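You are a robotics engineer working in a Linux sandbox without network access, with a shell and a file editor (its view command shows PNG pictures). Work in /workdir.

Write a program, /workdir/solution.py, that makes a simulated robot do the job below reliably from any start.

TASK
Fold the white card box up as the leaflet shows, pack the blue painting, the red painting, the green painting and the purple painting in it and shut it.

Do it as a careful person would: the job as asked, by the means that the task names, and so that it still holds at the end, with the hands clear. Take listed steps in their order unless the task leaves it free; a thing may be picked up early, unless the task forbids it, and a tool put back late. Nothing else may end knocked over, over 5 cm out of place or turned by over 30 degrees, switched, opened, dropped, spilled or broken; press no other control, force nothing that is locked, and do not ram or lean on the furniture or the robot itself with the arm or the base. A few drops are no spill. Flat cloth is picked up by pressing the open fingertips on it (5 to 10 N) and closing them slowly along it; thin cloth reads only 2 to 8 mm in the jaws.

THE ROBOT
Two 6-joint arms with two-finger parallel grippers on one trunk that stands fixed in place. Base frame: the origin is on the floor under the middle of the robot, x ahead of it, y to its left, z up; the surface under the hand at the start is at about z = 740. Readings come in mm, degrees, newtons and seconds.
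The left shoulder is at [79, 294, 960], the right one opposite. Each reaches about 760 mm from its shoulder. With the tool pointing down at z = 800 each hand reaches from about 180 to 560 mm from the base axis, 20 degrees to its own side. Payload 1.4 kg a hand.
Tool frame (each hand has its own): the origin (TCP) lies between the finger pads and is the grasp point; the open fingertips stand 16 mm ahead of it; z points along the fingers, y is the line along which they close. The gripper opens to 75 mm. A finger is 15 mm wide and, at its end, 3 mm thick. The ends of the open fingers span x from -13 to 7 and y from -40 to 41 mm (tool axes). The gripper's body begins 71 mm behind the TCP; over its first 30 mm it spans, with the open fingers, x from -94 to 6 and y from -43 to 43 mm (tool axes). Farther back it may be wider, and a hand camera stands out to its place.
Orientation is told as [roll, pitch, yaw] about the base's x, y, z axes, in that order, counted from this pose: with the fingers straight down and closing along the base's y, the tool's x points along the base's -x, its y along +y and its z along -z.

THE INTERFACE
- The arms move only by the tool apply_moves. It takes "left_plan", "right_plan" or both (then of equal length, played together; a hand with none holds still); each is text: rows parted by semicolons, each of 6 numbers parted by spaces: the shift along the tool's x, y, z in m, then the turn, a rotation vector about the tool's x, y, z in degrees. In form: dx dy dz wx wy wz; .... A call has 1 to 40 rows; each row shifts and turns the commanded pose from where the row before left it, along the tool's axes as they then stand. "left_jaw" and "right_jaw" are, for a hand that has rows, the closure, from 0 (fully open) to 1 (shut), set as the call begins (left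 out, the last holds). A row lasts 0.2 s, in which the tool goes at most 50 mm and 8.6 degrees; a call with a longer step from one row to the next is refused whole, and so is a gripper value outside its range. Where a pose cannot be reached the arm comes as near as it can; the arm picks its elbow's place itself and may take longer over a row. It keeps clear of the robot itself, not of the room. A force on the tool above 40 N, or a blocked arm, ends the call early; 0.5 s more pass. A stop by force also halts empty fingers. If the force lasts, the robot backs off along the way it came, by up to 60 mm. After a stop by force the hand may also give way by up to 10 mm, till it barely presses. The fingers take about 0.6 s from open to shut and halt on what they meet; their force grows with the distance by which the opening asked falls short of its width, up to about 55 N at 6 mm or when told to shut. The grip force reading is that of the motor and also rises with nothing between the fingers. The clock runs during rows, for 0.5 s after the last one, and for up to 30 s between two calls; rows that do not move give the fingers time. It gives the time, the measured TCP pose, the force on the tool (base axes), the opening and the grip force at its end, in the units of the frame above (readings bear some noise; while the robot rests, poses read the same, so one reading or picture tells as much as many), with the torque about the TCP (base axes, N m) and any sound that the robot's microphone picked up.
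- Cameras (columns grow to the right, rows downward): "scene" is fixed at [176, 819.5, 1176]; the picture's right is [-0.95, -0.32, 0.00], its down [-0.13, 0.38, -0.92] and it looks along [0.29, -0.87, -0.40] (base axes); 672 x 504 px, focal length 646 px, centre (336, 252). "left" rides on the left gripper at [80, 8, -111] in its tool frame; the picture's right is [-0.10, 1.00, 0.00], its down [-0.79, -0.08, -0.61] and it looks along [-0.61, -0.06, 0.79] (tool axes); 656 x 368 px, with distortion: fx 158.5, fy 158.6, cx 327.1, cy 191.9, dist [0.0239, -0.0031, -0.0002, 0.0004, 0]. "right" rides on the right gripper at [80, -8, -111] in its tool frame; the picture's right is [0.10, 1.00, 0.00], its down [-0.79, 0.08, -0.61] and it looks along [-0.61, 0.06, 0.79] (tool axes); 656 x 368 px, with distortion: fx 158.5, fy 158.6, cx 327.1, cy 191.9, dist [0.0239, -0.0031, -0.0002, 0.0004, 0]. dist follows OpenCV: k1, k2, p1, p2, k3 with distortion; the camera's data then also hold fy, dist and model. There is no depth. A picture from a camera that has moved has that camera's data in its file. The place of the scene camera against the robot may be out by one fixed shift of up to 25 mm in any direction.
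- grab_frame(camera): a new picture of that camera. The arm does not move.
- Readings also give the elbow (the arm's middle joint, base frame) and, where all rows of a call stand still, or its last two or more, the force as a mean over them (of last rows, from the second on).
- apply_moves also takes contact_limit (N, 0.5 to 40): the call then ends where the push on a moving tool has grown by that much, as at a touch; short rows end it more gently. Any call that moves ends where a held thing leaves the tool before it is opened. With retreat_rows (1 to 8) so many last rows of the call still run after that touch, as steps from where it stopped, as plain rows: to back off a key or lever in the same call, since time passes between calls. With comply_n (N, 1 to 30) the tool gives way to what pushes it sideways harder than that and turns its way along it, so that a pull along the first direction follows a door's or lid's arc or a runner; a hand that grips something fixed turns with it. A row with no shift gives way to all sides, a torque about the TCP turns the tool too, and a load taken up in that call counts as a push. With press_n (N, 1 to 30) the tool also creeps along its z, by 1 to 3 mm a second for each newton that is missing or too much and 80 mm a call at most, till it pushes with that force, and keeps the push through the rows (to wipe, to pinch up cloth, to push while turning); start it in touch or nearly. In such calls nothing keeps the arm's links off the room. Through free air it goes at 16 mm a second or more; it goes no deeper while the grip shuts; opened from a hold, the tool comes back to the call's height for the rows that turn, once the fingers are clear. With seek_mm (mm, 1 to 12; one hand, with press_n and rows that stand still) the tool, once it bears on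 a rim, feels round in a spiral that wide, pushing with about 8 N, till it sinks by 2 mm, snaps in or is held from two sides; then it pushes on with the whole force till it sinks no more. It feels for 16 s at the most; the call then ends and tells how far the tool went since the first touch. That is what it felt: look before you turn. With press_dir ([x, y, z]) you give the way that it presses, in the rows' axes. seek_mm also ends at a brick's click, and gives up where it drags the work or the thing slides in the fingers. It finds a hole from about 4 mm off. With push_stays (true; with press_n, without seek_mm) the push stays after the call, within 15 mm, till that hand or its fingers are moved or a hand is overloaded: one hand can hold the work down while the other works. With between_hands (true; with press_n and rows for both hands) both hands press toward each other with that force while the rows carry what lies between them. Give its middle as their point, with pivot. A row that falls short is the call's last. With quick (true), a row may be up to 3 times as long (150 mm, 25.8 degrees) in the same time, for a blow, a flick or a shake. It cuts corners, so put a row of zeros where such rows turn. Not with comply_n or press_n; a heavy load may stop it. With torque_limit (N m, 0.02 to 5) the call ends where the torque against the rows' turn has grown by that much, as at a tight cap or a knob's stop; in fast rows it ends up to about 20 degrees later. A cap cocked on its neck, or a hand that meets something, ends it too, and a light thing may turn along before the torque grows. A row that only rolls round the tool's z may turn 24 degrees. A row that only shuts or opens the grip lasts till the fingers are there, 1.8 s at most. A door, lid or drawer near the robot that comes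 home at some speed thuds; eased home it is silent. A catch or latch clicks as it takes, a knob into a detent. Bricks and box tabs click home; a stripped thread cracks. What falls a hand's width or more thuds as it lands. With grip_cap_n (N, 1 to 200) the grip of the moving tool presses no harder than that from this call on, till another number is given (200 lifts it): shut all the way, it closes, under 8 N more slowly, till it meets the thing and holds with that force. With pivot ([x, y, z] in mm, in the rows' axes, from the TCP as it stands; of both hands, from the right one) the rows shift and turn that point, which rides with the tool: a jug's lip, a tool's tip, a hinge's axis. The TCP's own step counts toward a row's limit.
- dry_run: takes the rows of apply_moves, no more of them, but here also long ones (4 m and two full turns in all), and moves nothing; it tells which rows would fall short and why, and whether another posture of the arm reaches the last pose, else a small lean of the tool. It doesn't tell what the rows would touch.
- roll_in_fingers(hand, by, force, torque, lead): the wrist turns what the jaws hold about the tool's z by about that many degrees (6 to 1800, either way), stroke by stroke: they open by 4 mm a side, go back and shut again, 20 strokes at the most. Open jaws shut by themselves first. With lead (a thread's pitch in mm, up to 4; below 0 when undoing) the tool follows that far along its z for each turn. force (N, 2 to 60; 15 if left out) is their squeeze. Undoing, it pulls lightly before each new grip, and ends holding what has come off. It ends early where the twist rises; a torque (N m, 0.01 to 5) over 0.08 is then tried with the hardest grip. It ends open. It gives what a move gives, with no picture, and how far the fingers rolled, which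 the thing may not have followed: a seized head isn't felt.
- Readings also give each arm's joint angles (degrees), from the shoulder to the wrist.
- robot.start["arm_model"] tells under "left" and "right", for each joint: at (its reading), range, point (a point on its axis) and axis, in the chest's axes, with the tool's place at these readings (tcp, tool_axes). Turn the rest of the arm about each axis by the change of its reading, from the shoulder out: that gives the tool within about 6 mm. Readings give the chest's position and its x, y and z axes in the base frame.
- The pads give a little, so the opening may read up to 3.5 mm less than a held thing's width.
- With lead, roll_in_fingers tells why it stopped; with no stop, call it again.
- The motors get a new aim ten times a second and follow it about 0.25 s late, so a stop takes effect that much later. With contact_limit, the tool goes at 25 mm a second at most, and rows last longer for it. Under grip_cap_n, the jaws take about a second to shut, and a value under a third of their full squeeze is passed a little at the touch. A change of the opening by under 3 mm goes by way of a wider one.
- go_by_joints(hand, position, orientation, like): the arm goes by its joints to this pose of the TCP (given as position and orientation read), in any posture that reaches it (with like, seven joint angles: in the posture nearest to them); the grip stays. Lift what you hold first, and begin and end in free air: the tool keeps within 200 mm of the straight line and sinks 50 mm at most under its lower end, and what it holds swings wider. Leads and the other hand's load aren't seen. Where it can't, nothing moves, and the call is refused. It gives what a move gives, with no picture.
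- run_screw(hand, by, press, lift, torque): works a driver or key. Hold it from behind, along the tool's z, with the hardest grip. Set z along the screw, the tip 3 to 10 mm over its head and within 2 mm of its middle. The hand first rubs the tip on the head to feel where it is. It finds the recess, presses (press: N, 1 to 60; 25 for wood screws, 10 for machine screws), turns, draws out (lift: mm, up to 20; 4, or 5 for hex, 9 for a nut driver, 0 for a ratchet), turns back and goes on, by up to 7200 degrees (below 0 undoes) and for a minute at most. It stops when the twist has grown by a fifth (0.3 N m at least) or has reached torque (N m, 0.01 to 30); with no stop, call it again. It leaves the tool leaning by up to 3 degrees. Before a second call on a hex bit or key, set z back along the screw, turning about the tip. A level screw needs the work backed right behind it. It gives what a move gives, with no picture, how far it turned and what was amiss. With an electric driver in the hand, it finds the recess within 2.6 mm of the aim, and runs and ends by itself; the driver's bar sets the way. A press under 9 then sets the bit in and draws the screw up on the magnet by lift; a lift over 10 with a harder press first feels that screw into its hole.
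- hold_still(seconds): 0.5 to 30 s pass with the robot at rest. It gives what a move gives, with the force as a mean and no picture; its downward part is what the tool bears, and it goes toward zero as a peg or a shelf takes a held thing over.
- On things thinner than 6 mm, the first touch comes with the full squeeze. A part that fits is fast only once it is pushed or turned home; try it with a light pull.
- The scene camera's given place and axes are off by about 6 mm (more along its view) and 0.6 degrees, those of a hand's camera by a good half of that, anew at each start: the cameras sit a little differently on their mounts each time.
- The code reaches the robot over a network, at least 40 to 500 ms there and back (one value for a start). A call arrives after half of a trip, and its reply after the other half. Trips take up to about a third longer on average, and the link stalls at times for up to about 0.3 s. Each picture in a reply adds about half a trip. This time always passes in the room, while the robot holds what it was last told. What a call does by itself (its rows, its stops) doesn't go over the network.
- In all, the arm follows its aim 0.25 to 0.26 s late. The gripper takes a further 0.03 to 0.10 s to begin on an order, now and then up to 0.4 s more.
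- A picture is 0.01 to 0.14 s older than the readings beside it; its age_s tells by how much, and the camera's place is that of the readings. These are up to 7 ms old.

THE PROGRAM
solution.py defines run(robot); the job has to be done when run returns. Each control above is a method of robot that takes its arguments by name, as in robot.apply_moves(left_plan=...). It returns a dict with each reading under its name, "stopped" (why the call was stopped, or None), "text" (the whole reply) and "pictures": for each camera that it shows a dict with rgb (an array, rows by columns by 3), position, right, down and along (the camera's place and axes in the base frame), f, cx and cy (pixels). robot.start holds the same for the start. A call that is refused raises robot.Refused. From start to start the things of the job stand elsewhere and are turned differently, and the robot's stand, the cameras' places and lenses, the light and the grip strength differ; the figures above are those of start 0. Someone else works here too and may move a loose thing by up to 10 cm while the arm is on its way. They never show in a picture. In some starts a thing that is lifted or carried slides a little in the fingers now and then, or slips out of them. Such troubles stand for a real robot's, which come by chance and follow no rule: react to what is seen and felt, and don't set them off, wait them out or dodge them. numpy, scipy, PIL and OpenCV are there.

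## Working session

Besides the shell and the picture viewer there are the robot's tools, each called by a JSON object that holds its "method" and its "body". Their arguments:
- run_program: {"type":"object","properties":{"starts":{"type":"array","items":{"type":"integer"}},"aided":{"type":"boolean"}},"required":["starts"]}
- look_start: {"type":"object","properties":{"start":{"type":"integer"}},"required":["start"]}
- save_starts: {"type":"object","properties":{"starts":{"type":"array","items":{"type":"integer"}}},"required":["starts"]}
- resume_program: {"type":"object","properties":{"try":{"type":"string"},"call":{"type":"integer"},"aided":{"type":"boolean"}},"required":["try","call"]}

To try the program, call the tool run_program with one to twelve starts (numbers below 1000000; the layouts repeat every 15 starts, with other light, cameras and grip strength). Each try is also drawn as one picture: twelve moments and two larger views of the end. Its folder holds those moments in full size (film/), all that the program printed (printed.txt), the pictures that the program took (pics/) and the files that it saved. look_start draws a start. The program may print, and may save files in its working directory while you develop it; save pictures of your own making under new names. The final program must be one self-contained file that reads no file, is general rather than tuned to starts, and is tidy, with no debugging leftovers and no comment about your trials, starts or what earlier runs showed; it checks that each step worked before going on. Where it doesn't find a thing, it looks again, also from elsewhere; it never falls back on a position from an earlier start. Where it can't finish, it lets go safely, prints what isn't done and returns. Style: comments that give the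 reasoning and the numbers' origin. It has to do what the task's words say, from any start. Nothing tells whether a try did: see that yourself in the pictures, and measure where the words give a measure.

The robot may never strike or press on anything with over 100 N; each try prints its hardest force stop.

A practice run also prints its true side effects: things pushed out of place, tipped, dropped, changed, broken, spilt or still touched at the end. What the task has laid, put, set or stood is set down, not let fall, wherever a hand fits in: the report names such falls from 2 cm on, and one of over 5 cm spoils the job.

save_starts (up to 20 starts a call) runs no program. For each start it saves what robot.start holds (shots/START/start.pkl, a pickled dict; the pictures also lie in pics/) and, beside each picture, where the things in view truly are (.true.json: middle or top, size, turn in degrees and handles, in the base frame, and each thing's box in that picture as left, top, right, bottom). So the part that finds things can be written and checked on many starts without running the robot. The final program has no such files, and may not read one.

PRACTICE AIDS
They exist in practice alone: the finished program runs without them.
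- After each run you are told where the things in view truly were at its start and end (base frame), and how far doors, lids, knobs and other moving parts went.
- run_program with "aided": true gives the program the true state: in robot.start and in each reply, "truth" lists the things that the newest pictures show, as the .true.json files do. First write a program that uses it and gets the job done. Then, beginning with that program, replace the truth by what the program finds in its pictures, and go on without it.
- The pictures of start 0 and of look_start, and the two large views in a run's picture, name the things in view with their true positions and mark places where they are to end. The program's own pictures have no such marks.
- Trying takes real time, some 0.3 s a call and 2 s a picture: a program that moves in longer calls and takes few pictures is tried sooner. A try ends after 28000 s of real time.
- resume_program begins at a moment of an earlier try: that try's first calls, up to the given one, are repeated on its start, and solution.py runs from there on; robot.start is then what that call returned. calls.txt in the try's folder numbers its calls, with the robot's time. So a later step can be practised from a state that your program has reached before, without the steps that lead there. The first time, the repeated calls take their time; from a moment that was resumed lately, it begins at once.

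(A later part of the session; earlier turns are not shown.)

```bash
cd /workdir/dev; sed -n 1,270p p_fold.py
```

```text
# ---------------------------------------------------------------- folding

def unit(deg):
    return np.array([np.cos(np.radians(deg)), 0.0, np.sin(np.radians(deg))])


def on_lid(wall, lid, r):
    """A point on the outside of the lid, r beyond its crease (r < 0: on the back wall), in the frame of the back wall's crease."""
    slope = wall + lid * (r > 0)
    return CARD / 2 * (Z + unit(slope - 90)) + 43.3 * unit(wall) + r * unit(slope)


def behind(wall):
    """Where shut fingertips touch the back wall's outside, just under its top."""
    return CARD / 2 * Z + 39 * unit(wall) + np.interp(wall, [40, 80], [6, 4]) * unit(wall - 90)


class Station:
    """A hand at work across a crease. Its frame has x outward over the flat panel, y along the crease and z up."""

    def __init__(self, arm, frame, gap, flip, pitch=0.0):
        self.arm, self.frame, self.gap, self.flip, self.pitch = arm, frame, gap, flip, pitch

    def pose(self, p, lean=0.0, finger=1.0):
        """The outer (1) or inner (-1) fingertip at p, the fingers pointing inward by `lean` degrees."""
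        R = rot(Y, lean) @ rot(Z, 90 + 180 * self.flip) @ rot(Y, -self.pitch) @ DOWN
        corner = 6.0 * np.clip(self.pitch / 5, -1, 1)
        return self.frame @ tf(R, p - R @ [corner, (1 if self.flip else -1) * finger * self.gap / 2, 0])

    def tip(self, finger=1.0):
        corner = 6.0 * np.clip(self.pitch / 5, -1, 1)
        return ap(inv(self.frame) @ self.arm.pose, [corner, (1 if self.flip else -1) * finger * self.gap / 2, 0])

    def at(self, p, lean=0.0, push=(0, 0, 0), finger=1.0):
        T = self.pose(np.asarray(p, float), lean, finger)
        force = self.frame[:3, :3] @ push
        return T, np.r_[force, np.cross(ap(self.frame, p) - T[:3, 3], force)]


def station(arm, frame, gap, places, pitch=0.0):
    """The way round, and the least change of pitch, at which the arm reaches all these (place, lean)."""
    def merit(s):
        room = min(arm.room(s.pose(np.array(p, float), *rest)) for p, *rest in places)
        return min(room, 10) - 0.1 * abs(s.pitch - pitch) + 0.01 * min(room, 40)
    return max((Station(arm, frame, gap, flip, p) for flip in (False, True) for p in range(-10, 36, 5)), key=merit)


SIDES, WINGS, EARS, HEELS = ((name + 'R', name + 'L') for name in ('side', 'wing', 'ear', 'heel'))
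LOOKOUTS = [{hand: tool([x, -y * SIGN[hand], TABLE + 150], turn * SIGN[hand], pitch) for hand in HANDS}
            for x, y, turn, pitch in ((350, 270, 0, 0), (540, 250, 0, 15), (430, 110, 20, 5), (480, 370, -15, 10), (300, 200, 0, -15))]
OVERVIEWS = [(-10, 90, 35), (60, 110, 80), (-70, 130, 10)]


def gone(A, B, reach):
    """How far a thing of this reach has gone from one pose to the other, at its worst end."""
    return np.linalg.norm(A[:2, 3] - B[:2, 3]) + reach * np.radians(abs(wrap(yaw_of(A) - yaw_of(B))))


class Bench:
    """What is known of the box and the paintings, and the looks that keep it true."""

    def __init__(self, robot):
        self.rig = Rig(robot)
        self.B, self.angles, self.unsure, self.hidden = None, dict.fromkeys(CREASES, 0.0), [], ()
        self.paintings, self.packed, self.held, self.cracked, self.tries = {}, [], None, set(), collections.Counter()

    def calibrate(self):
        for lookout in (None, *LOOKOUTS):
            if lookout:
                self.rig.travel(lookout)
            view, C, support = max(((view, *find_blank(view)) for view in map(self.rig.look, HANDS)), key=lambda sighting: sighting[2])
            if support:
                self.B = survey(self.rig, level_pose(view.pose, C))
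                return
        raise Trouble('the flat box is not to be seen')

    def travel(self, goals, jaws=None):
        self.rig.travel(goals, jaws, self.standing())

    def expect(self, **angles):
        """Notes where the work in hand should leave these creases; the next look tells where it has."""
        self.angles.update(angles)
        self.unsure.append(tuple(angles))
        self.tries.update(list(angles))
        self.cracked -= set(angles)

    def gapes(self, name):
        """Whether a fingertip fits under the panel's edge."""
        return name in self.cracked or self.angles[name] > 10

    def look(self):
        """Finds the box and its unsure creases, from where the hands are or else from above. Tells whether the hands have stayed."""
        found = False
        for k, overview in enumerate((None, *OVERVIEWS)):
            if overview:
                self.look_down(*overview)
            fit = track([self.rig.look(hand) for hand in HANDS], self.B, self.angles, self.unsure, self.hidden)
            if fit.found > 50 and fit.share > 0.6 and fit.doubt < 2.5:
                known = {name: fit.angles[name] for name in CREASES if fit.shows(name, self.angles[name])}
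                self.B, self.angles, found = fit.B, {**self.angles, **known}, True
                self.unsure = [group for group in self.unsure if not set(group) <= set(known)]
                if not self.unsure:
                    break
        self.unsure = []
        if not found:
            raise Trouble('the box is not to be seen')
        return k == 0

    def look_down(self, ahead, aside, turn):
        if self.held:
            self.let_go()
        F = placed(self.B, self.angles)
        rims = {name: ap(T, rim) for name, T, rim in zip(NAMES, F, RIMS)}
        middle = np.mean([rims[name].mean(0) for name in ['floor'] + [group[0] for group in self.unsure]], 0)
        height = max(TABLE + 115, max(rim[:, 2].max() for rim in rims.values()) + 30)
        goals = {}
        for hand in HANDS:
            G = tool([middle[0] + ahead, middle[1] - aside * SIGN[hand], height], turn * SIGN[hand], 5)
            goals[hand] = self.rig.reachable(hand, G, goals.get(other(hand)))
        self.travel(goals, dict.fromkeys(HANDS, 75))

    def approach(self, goals, jaws):
        """Flies to poses that were planned for the box, and makes sure from there that it is still where it was."""
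        planned = self.B
        self.travel(goals, jaws)
        stayed = self.look()
        if gone(planned, self.B, 150) > 4.5:
            raise Moved
        if not stayed:
            self.travel(goals, jaws)

    def under(self, P):
        """The height of what a painting at P lies on: the bench, the tray's floor or a packed painting."""
        if (np.abs(ap(inv(self.B), P[:3, 3])[:2]) > [90, 68]).any():
            return TABLE
        return max([TABLE + CARD] + [self.paintings[name][2, 3] + PAINTING[2] for name in self.packed if gone(P, self.paintings[name], 0) < 35])

    def notice(self, colours):
        """Notes those of these paintings that the hands' cameras see well."""
        views = [self.rig.look(hand) for hand in HANDS]
        for colour in colours:
            quality, P, view = max(((*find_painting(view, colour), view) for view in views), key=lambda sighting: sighting[0])
            if quality > 0.2 and self.under(P) > TABLE:
                quality, P = find_painting(view, colour, self.under(P), P[:2, 3], (60, 60))
            if quality > 0.5:
                self.paintings[colour] = P

    def seek(self, colour):
        """Looks for a painting from where the hands are and then from each lookout, noting any other one that is missing."""
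        for lookout in (None, *LOOKOUTS):
            if colour in self.paintings:
                break
            if lookout:
                self.travel(lookout, dict.fromkeys(HANDS, 75))
            self.notice(set(HUES) - set(self.paintings))
        if colour not in self.paintings:
            raise Trouble('the %s painting is not to be seen' % colour)
        return self.paintings[colour]

    def crease(self, name, along=0.0):
        parent, point, axis = PANELS[name][:3]
        flat = tf(np.array([np.cross(Z, axis), -axis, Z]).T, np.array([*point, 0]) + np.abs(axis) * along)
        return self.B @ frames(self.angles)[parent] @ flat

    def spots(self, frame, across, along):
        """A grid of places in a crease's frame, in the floor's coordinates."""
        return [ap(inv(self.B) @ frame, [u, v, 0])[:2] for u in across for v in along]

    def nearer(self, frame):
        """The hand on whose side the frame's x points."""
        return 'left' if frame[1, 0] > 0 else 'right'

    def standing(self, coming=()):
        """For each panel that stands up, now or at one of the `coming` sets of angles: the move into its frame, and its bounds there."""
        out = {}
        for change in ({}, *coming):
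            for name, F in frames({**self.angles, **change}).items():
                outline = np.array(PANELS[name][3])
                if ap(F, np.c_[outline, 0 * outline[:, 0]])[:, 2].max() > 15:
                    out[name, F.tobytes()] = (inv(self.B @ F), np.r_[outline.min(0), CARD / 2], np.r_[outline.max(0), CARD / 2])
        return list(out.values())

    def let_go(self):
        holder, T, push = self.held
        self.held = None
        self.rig.move({holder: [(T, 0.1 * push), shifted(T, 8 * Z), shifted(T, 20 * Z)]}, mm=5)
        self.rig.move({holder: shifted(T, 70 * Z)}, mm=15)

    def back_off(self):
        """Takes the load off the hands, opens what they may grip and draws them out along their fingers."""
        self.held = None
        poses = {hand: self.rig[hand].pose for hand in HANDS}
        self.rig.move(poses, {hand: min(75, self.rig[hand].width + 14) for hand in HANDS}, rest=1, grip_cap_n=200)
        self.rig.move({hand: self.rig.reachable(hand, T @ tf(None, -Z * np.clip(TABLE + 120 - T[2, 3], 0, 70))) for hand, T in poses.items()})


class Folder(Bench):
    """The ways in which the two hands work the card."""

    def stance(self, hand, poses, busy, force, coming):
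        """Of these poses for a pressing hand, the one with most room to the other arm on its way, the joints' ends and the walls."""
        arm, worker, push, panels = self.rig[hand], self.rig[other(hand)], -force * np.r_[Z, 0, 0, 0], self.standing(coming)
        busy = [(worker.joints(T)[0], effort) for T, effort in map(waypoint, busy)]
        busy = np.vstack([balls(worker.hand, q + share * worker.effort(q, effort) / STIFFNESS) for q, effort in busy for share in {0, effort.any()}])
        radii = BALLS[:, 4:] + np.resize(BALLS[:, 4], len(busy))

        def merit(T):
            q, room = arm.joints(T)
            if room < 3:
                return room - 100
            told, (raised, spare) = q + arm.effort(q, push) / STIFFNESS, arm.joints(shifted(T, 70 * Z))
            gaps = [(cdist(balls(hand, j), busy) - radii).min() for j in (q, told, raised)]
            room = min(room, spare, inverse(hand, forward(hand, told)[0])[1])
            least = min(*gaps, 3 * room, trunk_room(hand, told), trunk_room(hand, raised), 45, 25 + 100 * (arm.hardest(T) / force - 1))
            return min(least, 3 * hand_room(T, 0, panels) - 6) + 10 * -T[2, 2]
        T = max(poses, key=merit)
        return shifted(T, Z * (6 * abs(T[2, 0]) + 3 * abs(T[2, 1])))

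    def bear_down(self, hand, T, force):
        force = min(force, self.rig[hand].hardest(T))
        push = -force * np.r_[Z, 0, 0, 0]
        self.rig.move({hand: [shifted(T, 20 * Z), shifted(T, 3 * Z)]}, mm=9)
        self.rig.move({hand: [(T, push * 2 / force), (T, push)]}, mm=3)
        self.held = (hand, T, push)

    def begin(self, hand, gap, path, spots, force=20.0, coming=()):
        """Brings a hand to the start of its path, and presses the other one's shut fingers on one of the spots."""
        holder = other(hand)
        tilts = [np.eye(3)] + [rot(rot(Z, a + yaw_of(self.B)) @ X, lean) for a in range(0, 360, 45) for lean in (15, 28)]
        heading = np.degrees(np.arctan2(*(self.B[:3, 3] - arm_base(holder))[1::-1]))
        T = self.stance(holder, (tf(tilt @ rot(Z, heading + turn) @ DOWN, ap(self.B, [*spot, CARD])) for spot in spots for turn in range(-90, 91, 30) for tilt in tilts), path, force, coming)
        self.approach({hand: path[0], holder: shifted(T, 60 * Z)}, {hand: gap, holder: 0})
        self.bear_down(holder, T, force)

    def work(self, hand, path, jaws=None, **options):
        """Moves one hand while the other leans against half of its sideways push."""
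        path = path if isinstance(path, list) else [path]
        holder, T, push = self.held
        return self.rig.move({hand: path, holder: [(T, push - np.r_[0.5 * w[1][:2], 0, 0, 0, 0]) for w in path]}, None if jaws is None else {hand: jaws}, **options)

    def sweep(self, s, place, need, start, end):
        """Pushes a panel round its crease, aiming a short stride ahead of the fingertip and as hard as it takes.

        For the angle a, place(a) gives the tip's place and the hand's lean, and need(a) the expected force. Returns the angle reached.
        """
        a, extra, tries = start, np.zeros(3), 0
        while a < end - 5 and tries < 4:
            aim = min(end, a + np.interp(a, [10, 70], [13, 20]))
            p, lean = place(aim)
            T, push = s.at(p, lean, need((a + aim) / 2) + extra)
            self.work(s.arm.hand, (T, s.arm.bearable(s.arm.joints(T)[0], push, stuck=True)), mm=5, deg=4, rest=1)
            tip = s.tip()
            passed = [b for b in np.arange(start, aim + 40) if (tip - place(b)[0]) @ need(b) >= 0]
            reached = max(passed, default=start)
            extra = (0.5 if reached > a + 8 else 0.9) * extra + [0.14, 0, 0.3] * (p - tip) + (reached <= a + 2) * unit(a + 90)
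            a, tries = (reached, 0) if reached > a + 2 else (a, tries + 1)
        return a

    def crack(self, name, opposite, edge, width, along=0.0, top=33.0, squeeze=8.0):
        """Holds one panel flat and lifts the edge of the opposite one, so that the card between turns up."""
        frame, reach, lean = self.crease(opposite, along), edge + width, 8
        hand = self.nearer(frame)

        def arc(a, squeeze, out=0.0):
            return s.at((reach + out) * unit(a) - width * X, lean, min(a / 15, 1) * 250 / reach * unit(a + 90) - squeeze * unit(a))
        s = station(self.rig[hand], frame, 45, [((edge + 10, 0, 0), lean), (reach * unit(top) - width * X, lean)])
        self.begin(hand, s.gap, [s.pose([edge + 9, 0, 50], lean), arc(0, squeeze), arc(top, squeeze)], self.spots(frame, [-width - 0.4 * edge], [0]), 16)
        self.rig.move({hand: [s.at([edge + 9, 0, 20], lean), s.at([edge + 9, 0, 5], lean)]}, mm=9)
```

```bash
cd /workdir/dev; sed -n 270,500p p_fold.py
```

```text
        self.rig.move({hand: [s.at([edge + 9, 0, 20], lean), s.at([edge + 9, 0, 5], lean)]}, mm=9)
        self.rig.move({hand: s.at([edge + 9, 0, 0], lean, -2.5 * Z)}, mm=3)
        self.work(hand, s.at([edge, 0, 0], lean, -4 * Z - 4 * X), mm=3, rest=1)
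        self.work(hand, s.at([edge, 0, 0], lean, -4 * Z - squeeze * X), mm=3)
        reached = 0.0
        for a, pace in ((0.06, 3), (0.3, 7), (0.52, 8), (0.75, 8), (1, 8)):
            self.work(hand, arc(a * top, squeeze), mm=pace)
            x, _, z = s.tip() + width * X
            if np.hypot(x, z) < reach - 18:
                self.work(hand, s.at((x - width, 0, z + 15), lean), mm=10)
                break
            reached = np.degrees(np.arctan2(z, x))
        else:
            self.work(hand, [arc(0.7 * top, squeeze), arc(0.4 * top, squeeze), arc(0.35 * top, 0, 3), arc(0.35 * top, 0, 16)], mm=10)
        self.let_go()
        if reached < 22:
            raise Trouble('the card slipped off the fingertip')
        self.angles[name] = 6.0
        self.cracked.add(name)

    def fold(self, name, edge, strength, end, spots, along=0.0, lean=22.0):
        """Scoops up a cracked panel and presses it over to `end` degrees."""
        frame, first = self.crease(name, along), self.angles[name]
        hand = self.nearer(frame)

        def ramp(a):
            """The panel's edge rides up the finger's pad. The tip stays low, where the panel cannot give way all at once."""
            return CARD / 2 * (Z - unit(a + 90)) + edge * unit(a) - np.interp(a, [5, 22, 55], [3, 4.5, edge - 15]) * unit(58), 32

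        def place(a):
            return CARD / 2 * (Z - unit(a + 90)) + np.interp(a, [100, 130], [edge - 11, edge - 9]) * unit(a), np.interp(a, [55, 80], [32, lean])

        def need(a):
            return strength * unit(np.interp(a, [55, 180], [150, 260]))
        s = station(self.rig[hand], frame, 30, [((edge + 9, 0, 0), 32), place(end)])
        above = s.pose([edge + 9, 0, 50], 32) if first < 45 else s.pose(place(first)[0] + [14, 0, 40], lean)
        self.begin(hand, s.gap, [above, s.at(*place(90), need(90)), s.at(*place(end), 1.5 * need(end)), s.pose(place(0.45 * end)[0] + [10, 0, 40], lean)], spots)
        self.expect(**{name: 0.6 * end - 8})
        if first < 45:
            self.rig.move({hand: [s.at([edge + 9, 0, 20], 32), s.at([edge + 9, 0, 5], 32)]}, mm=9)
            self.rig.move({hand: s.at([edge + 9, 0, 1.5], 32, -1.5 * Z)}, mm=3)
            self.work(hand, s.at([edge - 3, 0, 1.5], 32, -strength * X - Z), mm=3.5, rest=1)
            if self.sweep(s, ramp, lambda a: 1.8 * strength * unit(np.interp(a, [15, 35], [152, 166])), 8, 55) < 40:
                raise Trouble('the fingertip did not get under the card')
            self.work(hand, [s.at(*ramp(55), need(55)), s.at(*place(60), need(60))], mm=4)
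        else:
            self.work(hand, s.at(place(first)[0] + 14 * X, lean), mm=8)
        reached = self.sweep(s, place, need, max(first, 60), end)
        if reached > 160:
            self.work(hand, s.at(*place(end), 3 * need(end)), rest=1)
        back = [s.at(*place(a), 0.5 * need(a) * max(0, 1 - k / 3)) for k, a in enumerate(np.arange(reached - 18, 0.45 * reached, -18))]
        p = place(0.45 * reached)[0]
        self.work(hand, back + [s.at(p, lean), s.at(p + 40 * Z + 10 * X, lean)], mm=7)
        self.let_go()

    def tuck(self, name, end=164.0):
        """Grips an ear and turns it about its crease until it nearly meets its side wall."""
        side, (_, y), axis = PANELS[name][:3]
        frame = self.crease(side)
        hand, r = self.nearer(frame), 44 if name in EARS else 41
        way = np.sign(y * frame[:3, 1] @ self.B[:3, 1])
        s = Station(self.rig[hand], frame, 0, way < 0, 15)
        flat, wall = s.pose(np.array([2.0, way * (abs(y) + r), 23]), 4), self.B @ frames({side: 86})[side]

        def turned(e):
            return wall @ about(axis, e, [0, y, CARD / 2]) @ inv(wall) @ flat
        first = self.angles[name]
        spots = self.spots(frame, [-125, -150], -way * np.array([0, 35])) + self.spots(frame, [-125, -150, -170], -way * np.array([-140, 105, 140]))
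        self.begin(hand, 30, [shifted(turned(first), 45 * Z)] + [turned(e) for e in np.linspace(first, end, 9)] + [turned(92) @ tf(None, -50 * Z)], spots, 15)
        self.expect(**{name: 0.6 * end - 13})
        self.rig.move({hand: turned(first)}, mm=9)
        self.rig.move({hand: turned(first)}, {hand: 0}, rest=3, grip_cap_n=25)
        self.rig.move({hand: [turned(e) for e in np.linspace(first, end, 12)[1:]]}, mm=8, deg=7.5, rest=2)
        self.rig.move({hand: [turned(e) for e in np.linspace(end, 92, 6)[1:]]}, mm=8, deg=7.5)
        self.drop_wall(hand, turned(92))
        self.let_go()

    def take_wall(self, s, moves=(), spots=None):
        """Grips the wall at a station, with the other hand holding one of the spots if any are given; returns the hand's pose."""
        hand, G = s.arm.hand, s.pose(np.array([2 + s.gap / 2, 0, 18]), 4)
        if spots:
            self.begin(hand, s.gap, [shifted(G, 50 * Z)] + [M @ G for M in moves], spots)
        else:
            self.approach({hand: shifted(G, 50 * Z), other(hand): PARK[other(hand)]}, {hand: s.gap})
        self.rig.move({hand: G}, mm=8)
        self.rig.move({hand: G}, {hand: 0}, rest=4, grip_cap_n=20)
        return G

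    def handle(self, moves, hands=HANDS, sides=SIDES, along=0.0):
        """The station at a side wall from which an arm best follows these moves of the box, and its joints' room."""
        def room(s):
            G = s.pose(np.array([2 + s.gap / 2, 0, 18]), 4)
            return min(s.arm.room(T) for T in [shifted(G, 50 * Z)] + [M @ G for M in moves] + [shifted(moves[-1] @ G, 50 * Z)])
        options = [Station(self.rig[hand], self.crease(side, along), 36, flip, pitch) for hand in hands for side in sides for flip in (False, True) for pitch in (0, 12, 24)]
        s = max(options, key=lambda s: min(room(s), 25) - 0.4 * s.pitch)
        return s, room(s)

    def drop_wall(self, hand, G):
        self.rig.move({hand: G}, {hand: 30}, rest=1, grip_cap_n=200)
        self.rig.move({hand: G @ tf(None, -50 * Z)}, mm=12)

    def carry(self, target):
        """Slides the box toward the target by a side wall; only half of a wide turn if no arm reaches all the way."""
        moves = [blend(self.B, target, t) @ inv(self.B) for t in np.linspace(0, 1, 7)]
        s, room = self.handle(moves)
        if room < 5 and abs(wrap(yaw_of(target) - yaw_of(self.B))) > 30:
            return self.carry(blend(self.B, target, 0.5))
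        G, arm = self.take_wall(s), s.arm
        path = [shifted(M @ G, 6 * Z) for M in moves]
        self.rig.move({arm.hand: path}, mm=10, deg=3.5)
        self.B, aim = target, path[-1]
        for _ in range(3):
            if gone(arm.pose, path[-1], 100) < 8:
                break
            aim = slid(aim, np.clip(0.8 * np.r_[(path[-1] - arm.pose)[:2, 3], wrap(yaw_of(path[-1]) - yaw_of(arm.pose))], -8, 8))
            self.rig.move({arm.hand: aim})
        self.B = level_pose(arm.pose, inv(target) @ path[-1])
        self.drop_wall(arm.hand, shifted(aim, -5 * Z))

    def drag(self, target):
        """Slides the flat blank to the target under a fingertip of each hand."""
        M, spot, poses = target @ inv(self.B), np.array([-12, 0, CARD]), {}
        for frame in map(self.crease, SIDES):
            hand = self.nearer(frame)
            poses[hand] = station(self.rig[hand], frame, 0, [(spot, 12), (spot + 50 * Z, 12)]).pose(spot, 12)
        self.approach({hand: shifted(T, 55 * Z) for hand, T in poses.items()}, dict.fromkeys(HANDS, 0))
        self.rig.move({hand: [shifted(T, 20 * Z), shifted(T, 4 * Z)] for hand, T in poses.items()}, mm=9)
        self.rig.move({hand: (T, -6 * Z) for hand, T in poses.items()}, mm=3)
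        ways = {hand: (M @ T - T)[:3, 3] for hand, T in poses.items()}
        self.rig.move({hand: (M @ T, 2 * ways[hand] / (np.linalg.norm(ways[hand]) + 5) - 6 * Z) for hand, T in poses.items()}, mm=7, rest=1)
        self.B = target
        self.rig.move({hand: [M @ T, shifted(M @ T, 60 * Z)] for hand, T in poses.items()}, mm=10)

    def heave(self, name, spots, hand, side, along, top=34.0):
        """Holds a panel flat at one of the spots and turns the tray up about that panel's crease, by a side wall."""
        frame = self.crease(name)
        moves = [frame @ about(Y, a, CARD / 2 * Z) @ inv(frame) for a in (0, top / 2, top)]
        G = self.take_wall(self.handle(moves, [hand], [side], along)[0], moves, spots)
        lever = np.linalg.norm(ap(inv(frame), G[:3, 3])[[0, 2]])

        def turned(a):
            M = frame @ about(Y, a, CARD / 2 * Z) @ inv(frame)
            return M @ G, (M[:3, 2] * (260 / lever + 0.4) + M[:3, :3] @ frame[:3, 0]) * min(a / 15, 1)
        self.work(hand, [turned(a * top) for a in (0.33, 0.67, 1)], mm=8, deg=3, rest=1)
        self.work(hand, [turned(a * top) for a in (0.67, 0.4)] + [(turned(0.3 * top)[0], np.zeros(3))], mm=8, deg=3)
        self.let_go()
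        self.rig.move({hand: G}, mm=6, deg=3)
        self.drop_wall(hand, G)
        self.angles[name] = 0.4 * top - 7
        self.cracked.add(name)

    def front_station(self):
        frame = self.crease('front')
        hand = self.nearer(frame)
        s = station(self.rig[hand], frame, 30, [((100, 0, 0), 15), ((0, 0, 80), 5), ((45, 0, 15), -15)])
        s.frame = shifted(frame, 8 * s.pose(np.zeros(3))[:3, 0] * [1, 1, 0])
        return s, hand

    def hold_for_front(self, s, path):
        self.begin(s.arm.hand, s.gap, path, [(x, y) for x in (-40, 0, 40) for y in (35, 50)])

    def crease_roll(self):
        """Lifts the front upright, grips its end and swings it back down, so that the wall's top creases bend; then presses them flat."""
        (s, hand), edge = self.front_station(), 91.3
        self.hold_for_front(s, [s.pose([edge + 10, 0, 50], 15), s.pose([0, 0, 80], 8), s.pose([15, 0, 58], 0), s.pose([34, 0, 3], -25, -1), s.pose([-20, 0, 50], 20, -1), s.pose([0, 0, 5], 0)])
        self.expect(front=14, top=44)
        self.rig.move({hand: [s.at([edge + 10, 0, 20], 15), s.at([edge + 10, 0, 2], 15)]}, mm=8)
        for part in ((6,), (18, 30), (42, 54), (66, 78)):
            self.work(hand, [s.at(edge * unit(a) - [2.5, 0, min(10, 4 + a / 2)], np.interp(a, [50, 90], [15, 8]), min(a / 18, 1) * 2.6 * unit(a + 90) - np.interp(a, [30, 70], [3.5, 0]) * unit(a)) for a in part], mm=6, rest=1)
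        s.gap = 16

        def bent(front, lean, force):
            return s.at(1.5 * Z + 34 * unit(front) + 1.5 * unit(front + 90), lean, force * unit(0.7 * front - 90), -1)
        self.work(hand, s.at([-8, 0, 60], 4, -3 * X, -1), s.gap, mm=6)
        self.work(hand, s.at([-6, 0, 35], 0, -2 * X, -1), mm=6)
        s.gap = 20
        self.work(hand, [bent(*p) for p in ((72, -6, 1.5), (60, -12, 4), (45, -16, 8), (30, -20, 11), (15, -24, 13), (0, -25, 15))], s.gap, mm=4, rest=1)
        s.gap = 40
        self.work(hand, [bent(10, -5, 5), bent(25, 5, 0), s.at([25, 0, 50], 15, finger=-1), s.at([35, 0, 85], 20, finger=-1)], s.gap, mm=7)

    def roll_front(self):
        """Sweeps the inner wall over with the inner fingertip, the outer finger following to back the front wall, and pinches the two."""
        s, hand = self.front_station()
        s.gap = 40

        def touch(front, bend, r=26.0):
            return 1.5 * Z + 43.2 * unit(front) + 6.5 * unit(front + min(bend - 8, 90)) + r * unit(front + bend) + np.interp(bend, [60, 120], [4.5, 1.5]) * unit(front + bend - 90)
        first = touch(self.angles['front'], self.angles['inner'] + self.angles['top']) + 18 * X
        path = [s.pose(first + 45 * Z, 20, -1), s.pose(first, 20, -1), s.pose(touch(70, 70), 20, -1), s.pose(touch(90, 170), 0, -1)]
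        if self.held:
            self.rig.move({hand: path[0]}, {hand: s.gap})
        else:
            self.hold_for_front(s, path)
        self.rig.move({hand: path[1]}, mm=9)
        bend = self.angles['top'] + self.angles['inner']
        self.angles.update(top=85, inner=95)
        self.expect(front=89.5)
        for front, least, r, lean, force, way in ((45, 52, 20, 20, 2, 185), (68, 54, 17, 20, 3.6, 200), (88, 56, 18, 22, 5, 212), (90, 69, 24, 24, 6, 226), (90, 85, 28, 22, 7, 243), (90, 103, 29, 16, 8, 255)):
            self.work(hand, s.at(touch(front, max(bend, least), r), lean, force * unit(way), -1), mm=4, rest=1)
        self.pinch_front(s, hand)

    def pinch_front(self, s, hand):
        s.gap = 32
        self.work(hand, [s.at([1.5, 0, z], lean, -8 * Z - 2.5 * X) for z, lean in ((31, 6), (25, 0))], s.gap, mm=4, rest=1)
        s.gap = 15
        self.work(hand, s.at([1.5, 0, 22], 0, -8 * Z - 2 * X), 0, mm=4, rest=3)
        if s.arm.width < 5:
            raise Trouble('the inner wall slipped out of the fingers')
        s.gap = 29
        self.work(hand, [s.at([1.5, 0, z], 0, -press * Z - X) for z, press in ((20, 7), (5, 5))], s.gap, mm=4, rest=1)
        s.gap = 9.5
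        self.work(hand, s.at([1.5, 0, 6], 0, -X), 0, mm=4, rest=3)
        self.seat_front(s, hand)

    def seat_front(self, s, hand):
        """Slides the lightly shut fingers down the wall until its tabs click, and presses them home."""
        self.rig.heard = ''
        for _ in range(4):
            self.work(hand, s.at([1.5, 0, 14], 0, 4 * Z), 0, mm=3, rest=2, grip_cap_n=9)
            self.work(hand, s.at([1.5, 0, 3], 0, -18 * Z), 0, mm=3, rest=2, grip_cap_n=18)
            if 'click' in self.rig.heard:
                break
        wall, s.gap = s.tip(0)[0], 22
        self.work(hand, [s.at([wall, 0, z], 0, finger=0) for z in (6, 60)], s.gap, mm=9, grip_cap_n=200)
        s.gap = 4
        self.work(hand, [s.at([wall - 2, 0, z], 0, -press * Z, 0) for z, press in ((56, 0), (48, 1), (46, 26))], s.gap, mm=3, rest=1)
        self.work(hand, [s.at([wall - 2, 0, z], 0, finger=0) for z in (46, 75)], mm=8)
        self.let_go()
```

```bash
cd /workdir/dev; cat p_lid.py p_job.py p_dev.py
```

```text
    def raise_back(self, end=88.0):
        """Lifts the lid, drives the shut fingers along the bench under the back wall's top and pushes it up."""
        frame = self.crease('back')
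        hand = self.nearer(frame)
        s = station(self.rig[hand], frame, 0, [((215, 0, 6), 52), (on_lid(10, 40, 100), 52), ((40, 0, 3), 50), (behind(end), 50)])
        self.begin(hand, 0, [s.pose([215, 0, 56], 52), s.pose(on_lid(10, 40, 100), 52), s.pose(behind(end), 50)], [(0, 0), (0, -10), (0, -20)], coming=[{'back': a, 'lid': 30} for a in np.linspace(40, end, 7)])
        self.expect(back=38, lid=17)
        self.rig.move({hand: s.pose([215, 0, 8], 52)}, mm=8)
        self.work(hand, s.at([180, 0, 7], 52, -1.5 * X), mm=5)
        self.work(hand, [s.at(on_lid(wall, lid, r), 52, force * unit(wall + lid + 90)) for wall, lid, r, force in ((2, 12, 128, 1), (6, 30, 118, 1.2), (9, 50, 100, 1.4), (10, 62, 80, 1.8), (10, 63, 45, 2.5), (10, 60, 25, 2.5))], mm=7)
        self.work(hand, [s.at([58, 0, 12], 50, -X), s.at([56, 0, 2], 50, -X - Z)], mm=6, rest=1)
        self.work(hand, s.at([42, 0, 2], 50, -4 * X - 2 * Z), mm=3, rest=1)
        self.push_back(s, end)

    def push_back(self, s, end):
        hand = s.arm.hand
        self.sweep(s, lambda a: (behind(a), 50), lambda a: np.interp(a, [14, 50], [4, 5.5]) * unit(max(140, a + 90)), 5, end)
        self.work(hand, [s.at(behind(65), 50, 2 * unit(155)), s.at(behind(45), 50), s.at([70, 0, 25], 52), s.at([130, 0, 45], 52), s.at([150, 0, 90], 45)], mm=7)
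        self.let_go()

    def shut(self):
        """One hand props the front wall while the other brings the back wall and the lid over; then the first tucks the flap in."""
        back, front = self.crease('back'), self.crease('front')
        rear = self.nearer(back)
        fore, wall, lid = other(rear), self.angles['back'], self.angles['lid']
        first = on_lid(wall, lid, 52)
        k = station(self.rig[rear], back, 57, [((200, 0, 110), 52, -1), (first, 52, -1), (on_lid(90, 84, 42), 40, -1), (on_lid(90, 90, 42), 30, -1)])
        f = station(self.rig[fore], front, 0, [((30, 0, 80), 45), ((4, 0, 28), 45), ((20, 0, 31), 8)])
        self.approach({rear: k.pose([200, 0, 110], 52, -1), fore: f.pose([30, 0, 80], 45)}, {rear: k.gap - 2, fore: 0})
        self.expect(back=89.5, lid=90)
        self.angles['flap'] = 87
        self.rig.move({rear: [k.pose(first + 70 * X, 52, -1), k.pose(first + 12 * X, 52, -1)], fore: [f.pose([15, 0, 25], 45), f.pose([6, 0, 22], 45)]}, mm=9)
        for b, a, r, force, lean in ((0.7 * wall + 27, lid + 6, 52, 0.8, 52), (0.35 * wall + 58, lid + 13, 52, 1.6, 50), (90, lid / 2 + 32, 50, 2.6, 46), (90, 58, 47, 3.5, 44), (90, 73, 44, 4.5, 42), (90, 84, 42, 6, 40)):
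            push = force * unit(max(180, b + a + 80))
            self.rig.move({rear: k.at(on_lid(b, a, r), lean, push, -1), fore: f.at([3.5, 0, 22], 45, push[0] * X)}, mm=5, rest=1)
        self.rig.move({rear: k.at(on_lid(90, 84, 42), 40, -7 * Z, -1), fore: f.at([10, 0, 22], 45)}, mm=4)
        self.rig.move({fore: [f.at([45, 0, 25], 40), f.at([36, 0, 29], 8)]}, mm=9)
        self.tuck_flap(k, f)

    def tuck_flap(self, k, f):
        rear, fore = k.arm.hand, f.arm.hand
        prop = k.tip()
        for x, z, lean, force, lift, press in ((22, 30, 8, 0, 0, 7), (17, 30, 8, 1.5, 0, 6), (13, 38, 8, 2.5, 3, 4), (7, 48, 9, 3, 6, 3), (-2, 50, 12, 3.5, 8, 2.5), (-10, 50, 15, 4, 9, 2.5), (-12, 50, 16, 4.5, 9, 2.5)):
            slid = k.tip()[0] - 1.5
            self.rig.move({fore: f.at([x - slid, 0, z], lean, -force * X), rear: k.at(prop, 40 + lift, -press * Z - 0.6 * force * X)}, mm=4, rest=1)
        for lift, press in ((5, 7), (1, 10), (-2, 12)):
            slid = k.tip()[0] - 1.5
            self.rig.move({fore: f.at([-9 - slid, 0, 50], 17, -4 * X + Z), rear: k.at(prop, 40 + lift, -press * Z - 2.5 * X)}, mm=4, deg=3, rest=1)
        self.rig.move({fore: [f.at([8, 0, 56], 17), f.at([50, 0, 80], 17)], rear: k.at(prop, 38, -12 * Z)}, mm=6)
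        self.rig.move({rear: k.at(prop, 36, -13 * Z)}, mm=4, rest=1)
        self.rig.move({rear: [k.at(prop + 3 * X, 40), k.at([20, 0, 60], 40), k.at([60, 0, 120], 30)]}, mm=8)

    def grasp(self, P, target):
        """The hand and its poses for taking a painting from P and leaving it at the target, leaning no more than the reach asks."""
        def best_way_round(hand, T, pitch, roll):
            ways = [T @ tool([0, 0, 3 + 6 * unit(abs(pitch))[2] + 25 * unit(abs(roll))[2]], flip, pitch, roll) for flip in (0, 180)]
            return [(min(self.rig[hand].room(shifted(G, h * Z)) for h in (0, 50)), G) for G in ways]

        def option(hand, pitch, roll):
            (a, G), (b, end) = (max(best_way_round(hand, T, pitch, roll), key=lambda way: way[0]) for T in (P, target))
            return min(a, b, 6) - 0.08 * abs(pitch) - 0.5 * abs(roll), hand, G, end
        hand = 'left' if P[1, 3] + target[1, 3] > 0 else 'right'
        return max((option(hand, p, r) for p in range(-30, 41, 10) for r in range(-12, 13, 4)), key=lambda o: o[0])[1:]

    def sight(self, hand, colour, P, within):
        """Looks for a painting near P; it counts as lost unless it is seen."""
        quality, seen = find_painting(self.rig.look(hand), colour, P[2, 3], P[:2, 3], (within, within))
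        self.paintings.pop(colour, None)
        if quality < 0.35:
            raise Trouble('the %s painting is not where it was' % colour)
        self.paintings[colour] = seen if abs(wrap(yaw_of(seen) - yaw_of(P))) < 90 else slid(seen, (0, 0, 180))
        return self.paintings[colour]

    def shift_painting(self, colour, target):
        """Takes a painting to the target. Lest it slip, it flies low, and rises only to pass over the tray's wall."""
        P = self.seek(colour)
        hand, G, end = self.grasp(P, target)
        arm, boxed = self.rig[hand], P[2, 3] > TABLE + 1
        self.travel({hand: shifted(G, 55 * Z), other(hand): PARK[other(hand)]}, {hand: 62 if boxed else 72})
        seen = self.sight(hand, colour, P, 150)
        if gone(P, seen, 40) > 20:
            raise Moved
        G = seen @ inv(P) @ G
        self.rig.move({hand: shifted(G, 20 * Z)}, mm=10)
        self.rig.settle(hand, within=1.5)
        self.rig.move({hand: G}, mm=6)
        del self.paintings[colour]
        (low, high), (beside, above) = ([shifted(T, Z * (height + TABLE - Q[2, 3])) for height in (27, 53)] for T, Q in ((G, P), (end, target)))
        x, x_from = (ap(inv(self.B), Q[:3, 3])[0] for Q in (target, P))
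        out = self.B[:3, 0] * (150 * np.sign(x_from) - x)
        way = [high, above] if boxed else [low, beside] if target[2, 3] < TABLE + 1 else [low, shifted(beside, out), shifted(above, out), above]
        try:
            self.rig.move({hand: G}, {hand: 0}, rest=4, grip_cap_n=25)
            for k, T in enumerate(way + [None]):
                if abs(arm.width - 47) > 5:
                    raise Trouble('the %s painting is not in the fingers' % colour)
                self.set_down(hand, end) if T is None else self.rig.fly({hand: T}) if k == 1 else self.rig.move({hand: T})
        except Trouble:
            if abs(arm.width - 47) < 5:
                self.rig.fly({hand: way[0]}, over=high[2, 3])
                self.set_down(hand, G)
            raise
        self.sight(hand, colour, target, 70)

    def set_down(self, hand, G):
        self.rig.move({hand: [shifted(G, 4 * Z), (G, -2 * Z)]}, mm=6)
        self.rig.move({hand: G}, {hand: 60}, rest=1, grip_cap_n=200)
        self.rig.move({hand: shifted(G, 55 * Z)}, mm=12)


# ---------------------------------------------------------------- the job

STACKS = {'blue': (-33, 3), 'red': (33, 3), 'green': (-33, 19), 'purple': (33, 19)}


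class Job(Folder):
    """The steps in the leaflet's order. Each takes the next piece of its work in hand, and returns True when none is left."""

    def there(self, x, y, yaw, mm=14, deg=6):
        """Whether the box is at this place; if not, it is taken there."""
        target = flat_pose(x, y, yaw)
        ease = np.interp(self.tries[x, y, yaw], [1, 4], [1, 2.2])
        if gone(self.B, target, 0) < mm * ease and abs(wrap(yaw_of(self.B) - yaw)) < deg * ease:
            return True
        self.tries[x, y, yaw] += 1
        (self.carry if max(self.angles[name] for name in SIDES) > 60 else self.drag)(target)
        return False

    def short(self, name, good, enough):
        """Whether a crease wants more work. After two goes at it, less will do."""
        return self.angles[name] < (good if self.tries[name] < 2 else enough)

    def find_box(self):
        if self.B is not None:
            return True
        self.calibrate()

    def make_room(self):
        for colour in STACKS:
            self.seek(colour)
        for colour, P in sorted(self.paintings.items(), key=lambda item: -abs(item[1][1, 3])):
            if np.abs(ap(P, CORNERS)[:, 1]).min() < 300:
                return self.shift_painting(colour, self.free_spot(colour))
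        return True

    def free_spot(self, colour):
        """A place at the side of the bench, clear of the blank and with room for the fingers between the other paintings."""
        P = self.paintings[colour]
        others = np.array([Q[:3, 3] for name, Q in self.paintings.items() if name != colour])
        card = np.vstack([ap(T, rim) for T, rim in zip(placed(self.B, self.angles), RIMS)])

        def merit(spot):
            room = min(cdist([spot], others).min() - 105, cdist([spot], card).min() - 75, 0)
            return 10 * room - abs(abs(spot[1]) - 360) - 0.3 * abs(spot[0] - 330) - 0.2 * np.linalg.norm(spot - P[:3, 3])
        return tf(None, max((np.array([x, y * np.sign(P[1, 3]), TABLE]) for x in range(300, 541, 10) for y in (340, 360, 375)), key=merit))

    def raise_pair(self, names, edge, width, along, strength, end, low):
        """The next move in raising two opposite panels: both are cracked before either is folded, if they can be."""
        for name, opposite in (names, names[::-1]):
            if not self.gapes(name) and self.angles[opposite] < 15:
                return self.crack(name, opposite, edge, width, along)
        name = max(low, key=self.gapes)
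        frame = self.crease(name, along)
        if self.gapes(name):
            self.fold(name, edge, strength, end, self.spots(frame, np.array([-36, -48]) - width / 2, [0]), along)
        else:
            self.heave(name, self.spots(frame, [0.6 * edge], [0]), other(self.nearer(frame)), names[1 - names.index(name)], along)

    def raise_sides(self):
        low = [name for name in SIDES if self.short(name, 76, 68)]
        if not low:
            return True
        if any(map(self.gapes, SIDES)) or self.there(430, 0, 90 * np.sign(yaw_of(self.B)), 90, 36):
            self.raise_pair(SIDES, 43.1, 183, 0, 4.0, 148, low)

    def turn_ears(self):
        for ear, heel, place in (('earR', 'heelR', (450, 50, -122)), ('earL', 'heelL', (450, -50, -58))):
            for name, end, good, enough in ((ear, 164, 78, 70), (heel, 175, 87, 83)):
                if self.short(name, good, enough):
                    return self.there(*place) and self.tuck(name, end)
        return True

    def lock_front(self):
        if self.angles['front'] > 82:
            self.angles.update(front=89.5, top=82, inner=98, sideR=89, sideL=89, earR=89.6, earL=89.6)
            self.hidden = ('top', 'inner', *SIDES, *EARS)
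            return True
        if self.angles['top'] > 80:
            self.angles['top'] = 50
            self.expect(front=self.angles['front'], inner=10)
        elif not self.gapes('front') and self.angles['top'] < 25:
            if self.there(420, 80, -65):
                self.heave('front', [(30, -86), (45, -86)], 'left', 'sideL', 20)
        elif self.held or self.there(385, -50, 5):
            self.roll_front() if self.angles['top'] > 25 else self.crease_roll()

    def raise_wings(self):
        low = [name for name in WINGS if self.short(name, 86, 80)]
        if not low:
            return True
        if self.there(310, 0, -90, 20):
            self.raise_pair(WINGS, 35.2, 174, 189, 4.4, 174, low)

    def raise_flap(self):
        if not self.short('flap', 38, 30):
            return True
        if not self.there(430, -180, 18, 20, 8):
            return
        if self.gapes('flap'):
            return self.fold('flap', 35.7, 3.6, 100, [(x, 160) for x in (-30, 0, 30)])
        self.heave('flap', [(x, 254) for x in (-30, 0, 30)], 'right', 'sideL', 20, 42)

    def crease_back(self):
        if not self.short('back', 28, 20):
            return True
        if self.there(430, -180, 18, 25, 10):
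            self.raise_back()

    def pack(self):
        for colour, (x, z) in STACKS.items():
            if colour not in self.packed:
                if self.there(420, 0, -90, 25, 10):
                    target = self.B @ tf(rot(Z, 90), [x, 2, z])
                    self.shift_painting(colour, target)
                    if gone(self.paintings[colour], target, 35) < 20:
                        self.packed.append(colour)
                return
        return True

    def close(self):
        if self.angles['back'] > 83 and self.angles['lid'] > 83:
            return True
        if self.there(400, -40, 0, 18):
            self.shut()

    def finish(self, step, goes):
        """Repeats a step until it has nothing left to do, looking at the box after each go."""
        for _ in range(goes):
            try:
                if (step in (self.find_box, self.pack, self.close) or self.make_room()) and step():
                    return
                if step != self.make_room:
                    self.look()
            except Moved:
                pass
            except Trouble as trouble:
                print('Trying again, as %s.' % trouble)
                self.recover()
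        raise Trouble('it did not work in %d goes' % goes)

    def recover(self):
        self.back_off()
        if self.B is not None:
            self.look()
            self.notice(set(HUES) - set(self.packed))


def run(robot):
    job = Job(robot)
    steps = [('find the box', job.find_box, 4), ('move the paintings aside', job.make_room, 14), ('fold the side walls up', job.raise_sides, 18),
             ('turn the ears in', job.turn_ears, 22), ('roll the front wall over', job.lock_front, 20), ('fold the wings up', job.raise_wings, 18),
             ('fold the flap up', job.raise_flap, 12), ('crease the back wall', job.crease_back, 8), ('pack the paintings', job.pack, 18),
             ('shut the box', job.close, 10)]
    for k, (_, step, goes) in enumerate(steps):
        try:
            job.finish(step, goes)
        except (Trouble, Moved, robot.Refused) as trouble:
            print('Not done: %s (%s).' % ('; '.join(what for what, _, _ in steps[k:]), trouble))
            break
    else:
        print('The box is folded, packed and shut.')
    job.travel(PARK, dict.fromkeys(HANDS, 75))


import pickle, os, re, time, glob, traceback
np.set_printoptions(precision=1, suppress=True, linewidth=250)
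LOG = open('log.txt', 'w')
DEV = {'truth': {}, 'calls': 0, 'tag': '', 'job': None, 'fresh': [], 'last': {}, 't': 0}
def say(*a):
    print(re.sub(r'\[ +', '[', re.sub(r' +', ' ', ' '.join(str(round(x, 2) if isinstance(x, float) else x) for x in a))), file=LOG, flush=True)
_print = print
def print(*a, **k):
    if 'file' in k: return _print(*a, **k)
    say('!!', *a); _print(*a)
class Spy:
    def __init__(s, robot):
        s.r = robot; s.start = robot.start; s.Refused = robot.Refused; s.keep(robot.start)
    def keep(s, r):
        for t in r.get('truth', []) or []: DEV['truth'][t['name'].replace('white card box ', '')] = t
        DEV['fresh'] = [t['name'].replace('white card box ', '') for t in r.get('truth', []) or []]
        if 'left_position' in r: DEV['last'] = r; DEV['t'] = r['time_s']
    def __getattr__(s, k):
        def f(**kw):
            r = getattr(s.r, k)(**kw); DEV['calls'] += 1; s.keep(r)
            if k == 'grab_frame': DEV['pic'] = r['pictures'][kw['camera']]
            return r
        return f
TRUE_NAME = {'front wall': 'front', 'wall top': 'top', 'inner wall': 'inner', 'back wall': 'back', 'lid': 'lid', 'lid flap': 'flap'}
for _s, _t in (('left', 'L'), ('right', 'R')):
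    TRUE_NAME.update({_s + ' side': 'side' + _t, _s + ' front ear': 'ear' + _t, _s + ' back ear': 'heel' + _t, _s + ' lid wing': 'wing' + _t})
def true_angles():
    return {TRUE_NAME[k]: t['now'] for k, t in DEV['truth'].items() if 'now' in t and k in TRUE_NAME}
def true_box():
    b = DEV['truth']['white card box']; return tf(rot(Z, b['yaw']), [*b['centre'][:2], TABLE])
def truth_line():
    if 'white card box' not in DEV['truth']: return ''
    seen, out = DEV.setdefault('shown', {}), []
    for k, v in true_angles().items():
        if abs(seen.get(k, 0) - v) >= 0.9: seen[k] = v; out.append('%s=%.0f' % (k, v))
    for k, b in DEV['truth'].items():
        if k == 'white card box' or 'painting' in k:
            v = np.r_[b['centre'], b['yaw'], b['tilt']]
            if np.abs(v - seen.get(k, 0)).max() > (1.9 if k[0] == 'w' else 4): seen[k] = v; out.append('%s(%.0f %.0f %.0f y%.0f t%.0f)' % (k.split()[-1 if k[0] == 'w' else 0], *v))
    return ' '.join(out)
def wrap_method(cls, name):
    def deco(f):
        old = getattr(cls, name); setattr(cls, name, lambda self, *a, **k: f(old, self, *a, **k))
    return deco
r0 = lambda v: np.round(v).astype(int)
def clearance(rig, qs):
    cmd = {h: q + rig[h].effort(q, p) / STIFFNESS for h, (q, p) in qs.items()}; qs = {h: v[0] for h, v in qs.items()}
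    cam = min(ap(forward(h, qs[h])[0], [(105, 0, -108), (-94, 43, -71), (-94, -43, -71)])[:, 2].min() for h in HANDS) - TABLE
    return min(apart(qs), apart(cmd)), cam, min(trunk_room(h, Q[h]) for h in HANDS for Q in (qs, cmd)), min((np.minimum(Q[h] - LIMITS[:, 0], LIMITS[:, 1] - Q[h])).min() for h in HANDS for Q in (qs, cmd)), min(Q[h][2] - 28.8 for h in HANDS for Q in (qs, cmd))
@wrap_method(Rig, 'play')
def _(old, rig, plans, jaws=None, **o):
    job = DEV['job']
    if DEV.get('mock'):
        n = max(len(p) for p in plans.values())
        g = np.min([clearance(rig, {h: plans[h][min(i, len(plans[h]) - 1)] if h in plans else (rig[h].aim, rig[h].push) for h in HANDS}) for i in list(range(0, n, 2)) + [n - 1]], 0)
        M = DEV.setdefault('min', {}); M[DEV['tag']] = np.minimum(g, M.get(DEV['tag'], 999))
        if g[0] < 12 or g[3] < 2 or g[2] < 10: say('   CLOSE', g, DEV['tag'], [f.name + ':%d' % f.lineno for f in traceback.extract_stack()[-6:-2]])
    try: return old(rig, plans, jaws, **o)
    finally:
        Bi = inv(job.B if job.B is not None else np.eye(4)); R = Bi[:3, :3]
        say('#%d' % DEV['calls'], DEV['tag'], *['%s%s e%s F%s w%.0f' % (h[0], r0(ap(Bi, rig[h].pose[:3, 3])), r0(R @ (rig[h].pose[:3, 3] - rig[h].goal[:3, 3])), r0(R @ rig[h].force), rig[h].width) for h in plans if not (job.held and job.held[0] == h and len(plans) > 1)], truth_line())
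        extra = [l for l in DEV['last']['text'].split('\n') if l and not l.startswith(('stops so far', 'time_s', 'left_', 'right_', 'left joints', 'right joints', 'chest'))]
        if extra: say('   TEXT #%d' % DEV['calls'], str(extra)[:260])
@wrap_method(Rig, 'look')
def _(old, rig, hand):
    view, job = old(rig, hand), DEV['job']
    if not DEV.get('mock'):
        pic = {k: v for k, v in DEV['pic'].items() if k != 'rgb'}; pic['png'] = cv2.imencode('.png', np.asarray(DEV['pic']['rgb']))[1]
        pickle.dump(dict(pic=pic, cam=hand, pose=view.pose, tint=view.tint, tag=DEV['tag'], truth=dict(DEV['truth']), ang=true_angles(), B=job.B, est=dict(job.angles), unsure=list(job.unsure), hidden=job.hidden,
                         links=rig[hand].links, tips={h: rig[h].pose for h in HANDS}, widths={h: rig[h].width for h in HANDS}), open('snap_%03d.pkl' % DEV['calls'], 'wb'))
        line = truth_line()
        if line: say('#%d pic' % DEV['calls'], line)
    return view
_track, _solve, _find_painting = track, solve_arms, find_painting
def track(views, B, angles, unsure=(), fixed=()):
    t = time.process_time(); fit = _track(views, B, angles, unsure, fixed); T = true_angles()
    err = '' if 'white card box' not in DEV['truth'] else 'err %s %.1f' % (fit.B[:2, 3] - true_box()[:2, 3], wrap(yaw_of(fit.B) - yaw_of(true_box())))
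    say('#%d LOOK %d %.2f d%.1f %.1fs move %.1f' % (DEV['calls'], fit.found, fit.share, fit.doubt, time.process_time() - t, gone(B, fit.B, 150)), err,
        *['%s%s=%.0f(%s)' % (n, '' if fit.shows(n, angles[n]) else '?', fit.angles[n], '%.0f' % T[n] if n in T else '') for n in CREASES if any(n in g for g in unsure) or (n in T and abs(T[n] - fit.angles[n]) > 6) or (not T and abs(fit.angles[n] - angles[n]) > 3)])
    return fit
def solve_arms(rig, B, sightings):
    B, misses = _solve(rig, B, sightings)
    if len(sightings) > 12: say('CAL', len(sightings), misses, B[:2, 3], yaw_of(B))
    return B, misses
def find_painting(view, colour, *a):
    q, P = _find_painting(view, colour, *a); t = DEV['truth'].get(colour + ' painting')
    if q > 0.3 or a: say('#%d PAINT %s %.2f' % (DEV['calls'], colour, q), '' if P is None else '%s %.0f' % (r0(P[:3, 3]), yaw_of(P)), '' if t is None or P is None else 'err %s %.0f' % (P[:2, 3] - t['centre'][:2], wrap(2 * (yaw_of(P) - t['yaw'])) / 2))
    return q, P
@wrap_method(Folder, 'stance')
def _(old, job, hand, poses, busy, force, coming):
    T = old(job, hand, poses, busy, force, coming); L = inv(job.B) @ T
    say('   hold', hand, r0(L[:3, 3]), 'axis', np.round(10 * L[:3, 2]), 'x', np.round(10 * L[:3, 0]), 'walls %.0f hardest %.0f room %.0f' % (hand_room(T, 0, job.standing(coming)), job.rig[hand].hardest(T), job.rig[hand].room(T)))
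    return T
def save_state():
    os.makedirs('st', exist_ok=True); job = DEV['job']
    pickle.dump(dict(arms={h: job.rig[h].__dict__ for h in HANDS}, truth=DEV['truth'], step=DEV.get('step'), job={k: v for k, v in job.__dict__.items() if k != 'rig'}), open('st/%d.pkl' % DEV['calls'], 'wb'))
for _n in 'calibrate crack fold tuck carry drag heave crease_roll roll_front raise_back shut shift_painting recover'.split():
    @wrap_method(Job, _n)
    def _(old, job, *a, _n=_n, **k):
        if _n != 'recover' and not DEV.get('depth'): save_state()
        DEV['tag'] = _n + (':' + a[0] if a and isinstance(a[0], str) else '') + (':%d,%d,%d' % (*a[0][:2, 3], yaw_of(a[0])) if _n in ('carry', 'drag') else '')
        say('== #%d t%.0f cpu%.0f' % (DEV['calls'], DEV['t'], time.process_time()), DEV['tag']); DEV['tag'] = DEV['tag'][:12] if not DEV.get('mock') else DEV['tag']; DEV['depth'] = DEV.get('depth', 0) + 1
        seen = DEV.setdefault('seen', collections.Counter()); seen[DEV.get('step'), DEV['tag']] += 1; DEV['count'] = DEV.get('count', 0) + 1
        if not DEV.get('mock') and DEV['depth'] == 1 and (seen[DEV.get('step'), DEV['tag']] > DEV.get('most', 4) + 4 * (_n in ('recover', 'shift_painting')) or DEV['count'] > DEV.get('skills', 999)): say('HALT'); raise Halt
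        try: return old(job, *a, **k)
        except Moved: say('   MOVED'); raise
        finally: DEV['depth'] -= 1
@wrap_method(Job, '__init__')
def _(old, job, robot):
    DEV['job'] = job
    if not DEV.get('resume'): return old(job, robot)
    q = {h: inverse(h, read_pose(robot.start, h))[0] for h in HANDS}
    states = [(f, pickle.load(open(f, 'rb'))) for r in DEV['resume'] for f in glob.glob('/workdir/runs/%03d_*/st/*.pkl' % r)]
    f, d = min(states, key=lambda s: sum(np.abs(s[1]['arms'][h]['q'] - q[h]).sum() for h in HANDS))
    say('RESUME', f, sum(np.abs(d['arms'][h]['q'] - q[h]).sum() for h in HANDS))
    Rig.__init__ = lambda *a: None; old(job, robot)
    rig = job.rig = Rig.__new__(Rig); rig.robot = robot; rig.heard = ''; rig.arms = {}
    for h in HANDS: rig.arms[h] = Arm.__new__(Arm); rig.arms[h].__dict__.update(d['arms'][h])
    job.__dict__.update(d['job']); DEV['truth'] = {**d['truth'], **DEV['truth']}; DEV['calls'] = int(os.path.basename(f)[:-4]); DEV['skip'] = d['step']
class Halt(Exception): pass
@wrap_method(Job, 'finish')
def _(old, job, step, goes):
    if DEV.get('skip') not in (None, step.__name__): return
    DEV['skip'], DEV['step'] = None, step.__name__
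    old(job, step, goes); say('== DONE', step.__name__, '#%d' % DEV['calls'])
    if DEV.get('until') == step.__name__: raise Halt
_run = run
def run(robot):
    try: _run(Spy(robot))
    except Halt: pass
    except Exception: say(traceback.format_exc()); raise
    say('END t%.0f cpu%.0f' % (DEV['t'], time.process_time()), {k: round(v) for k, v in true_angles().items()})
```

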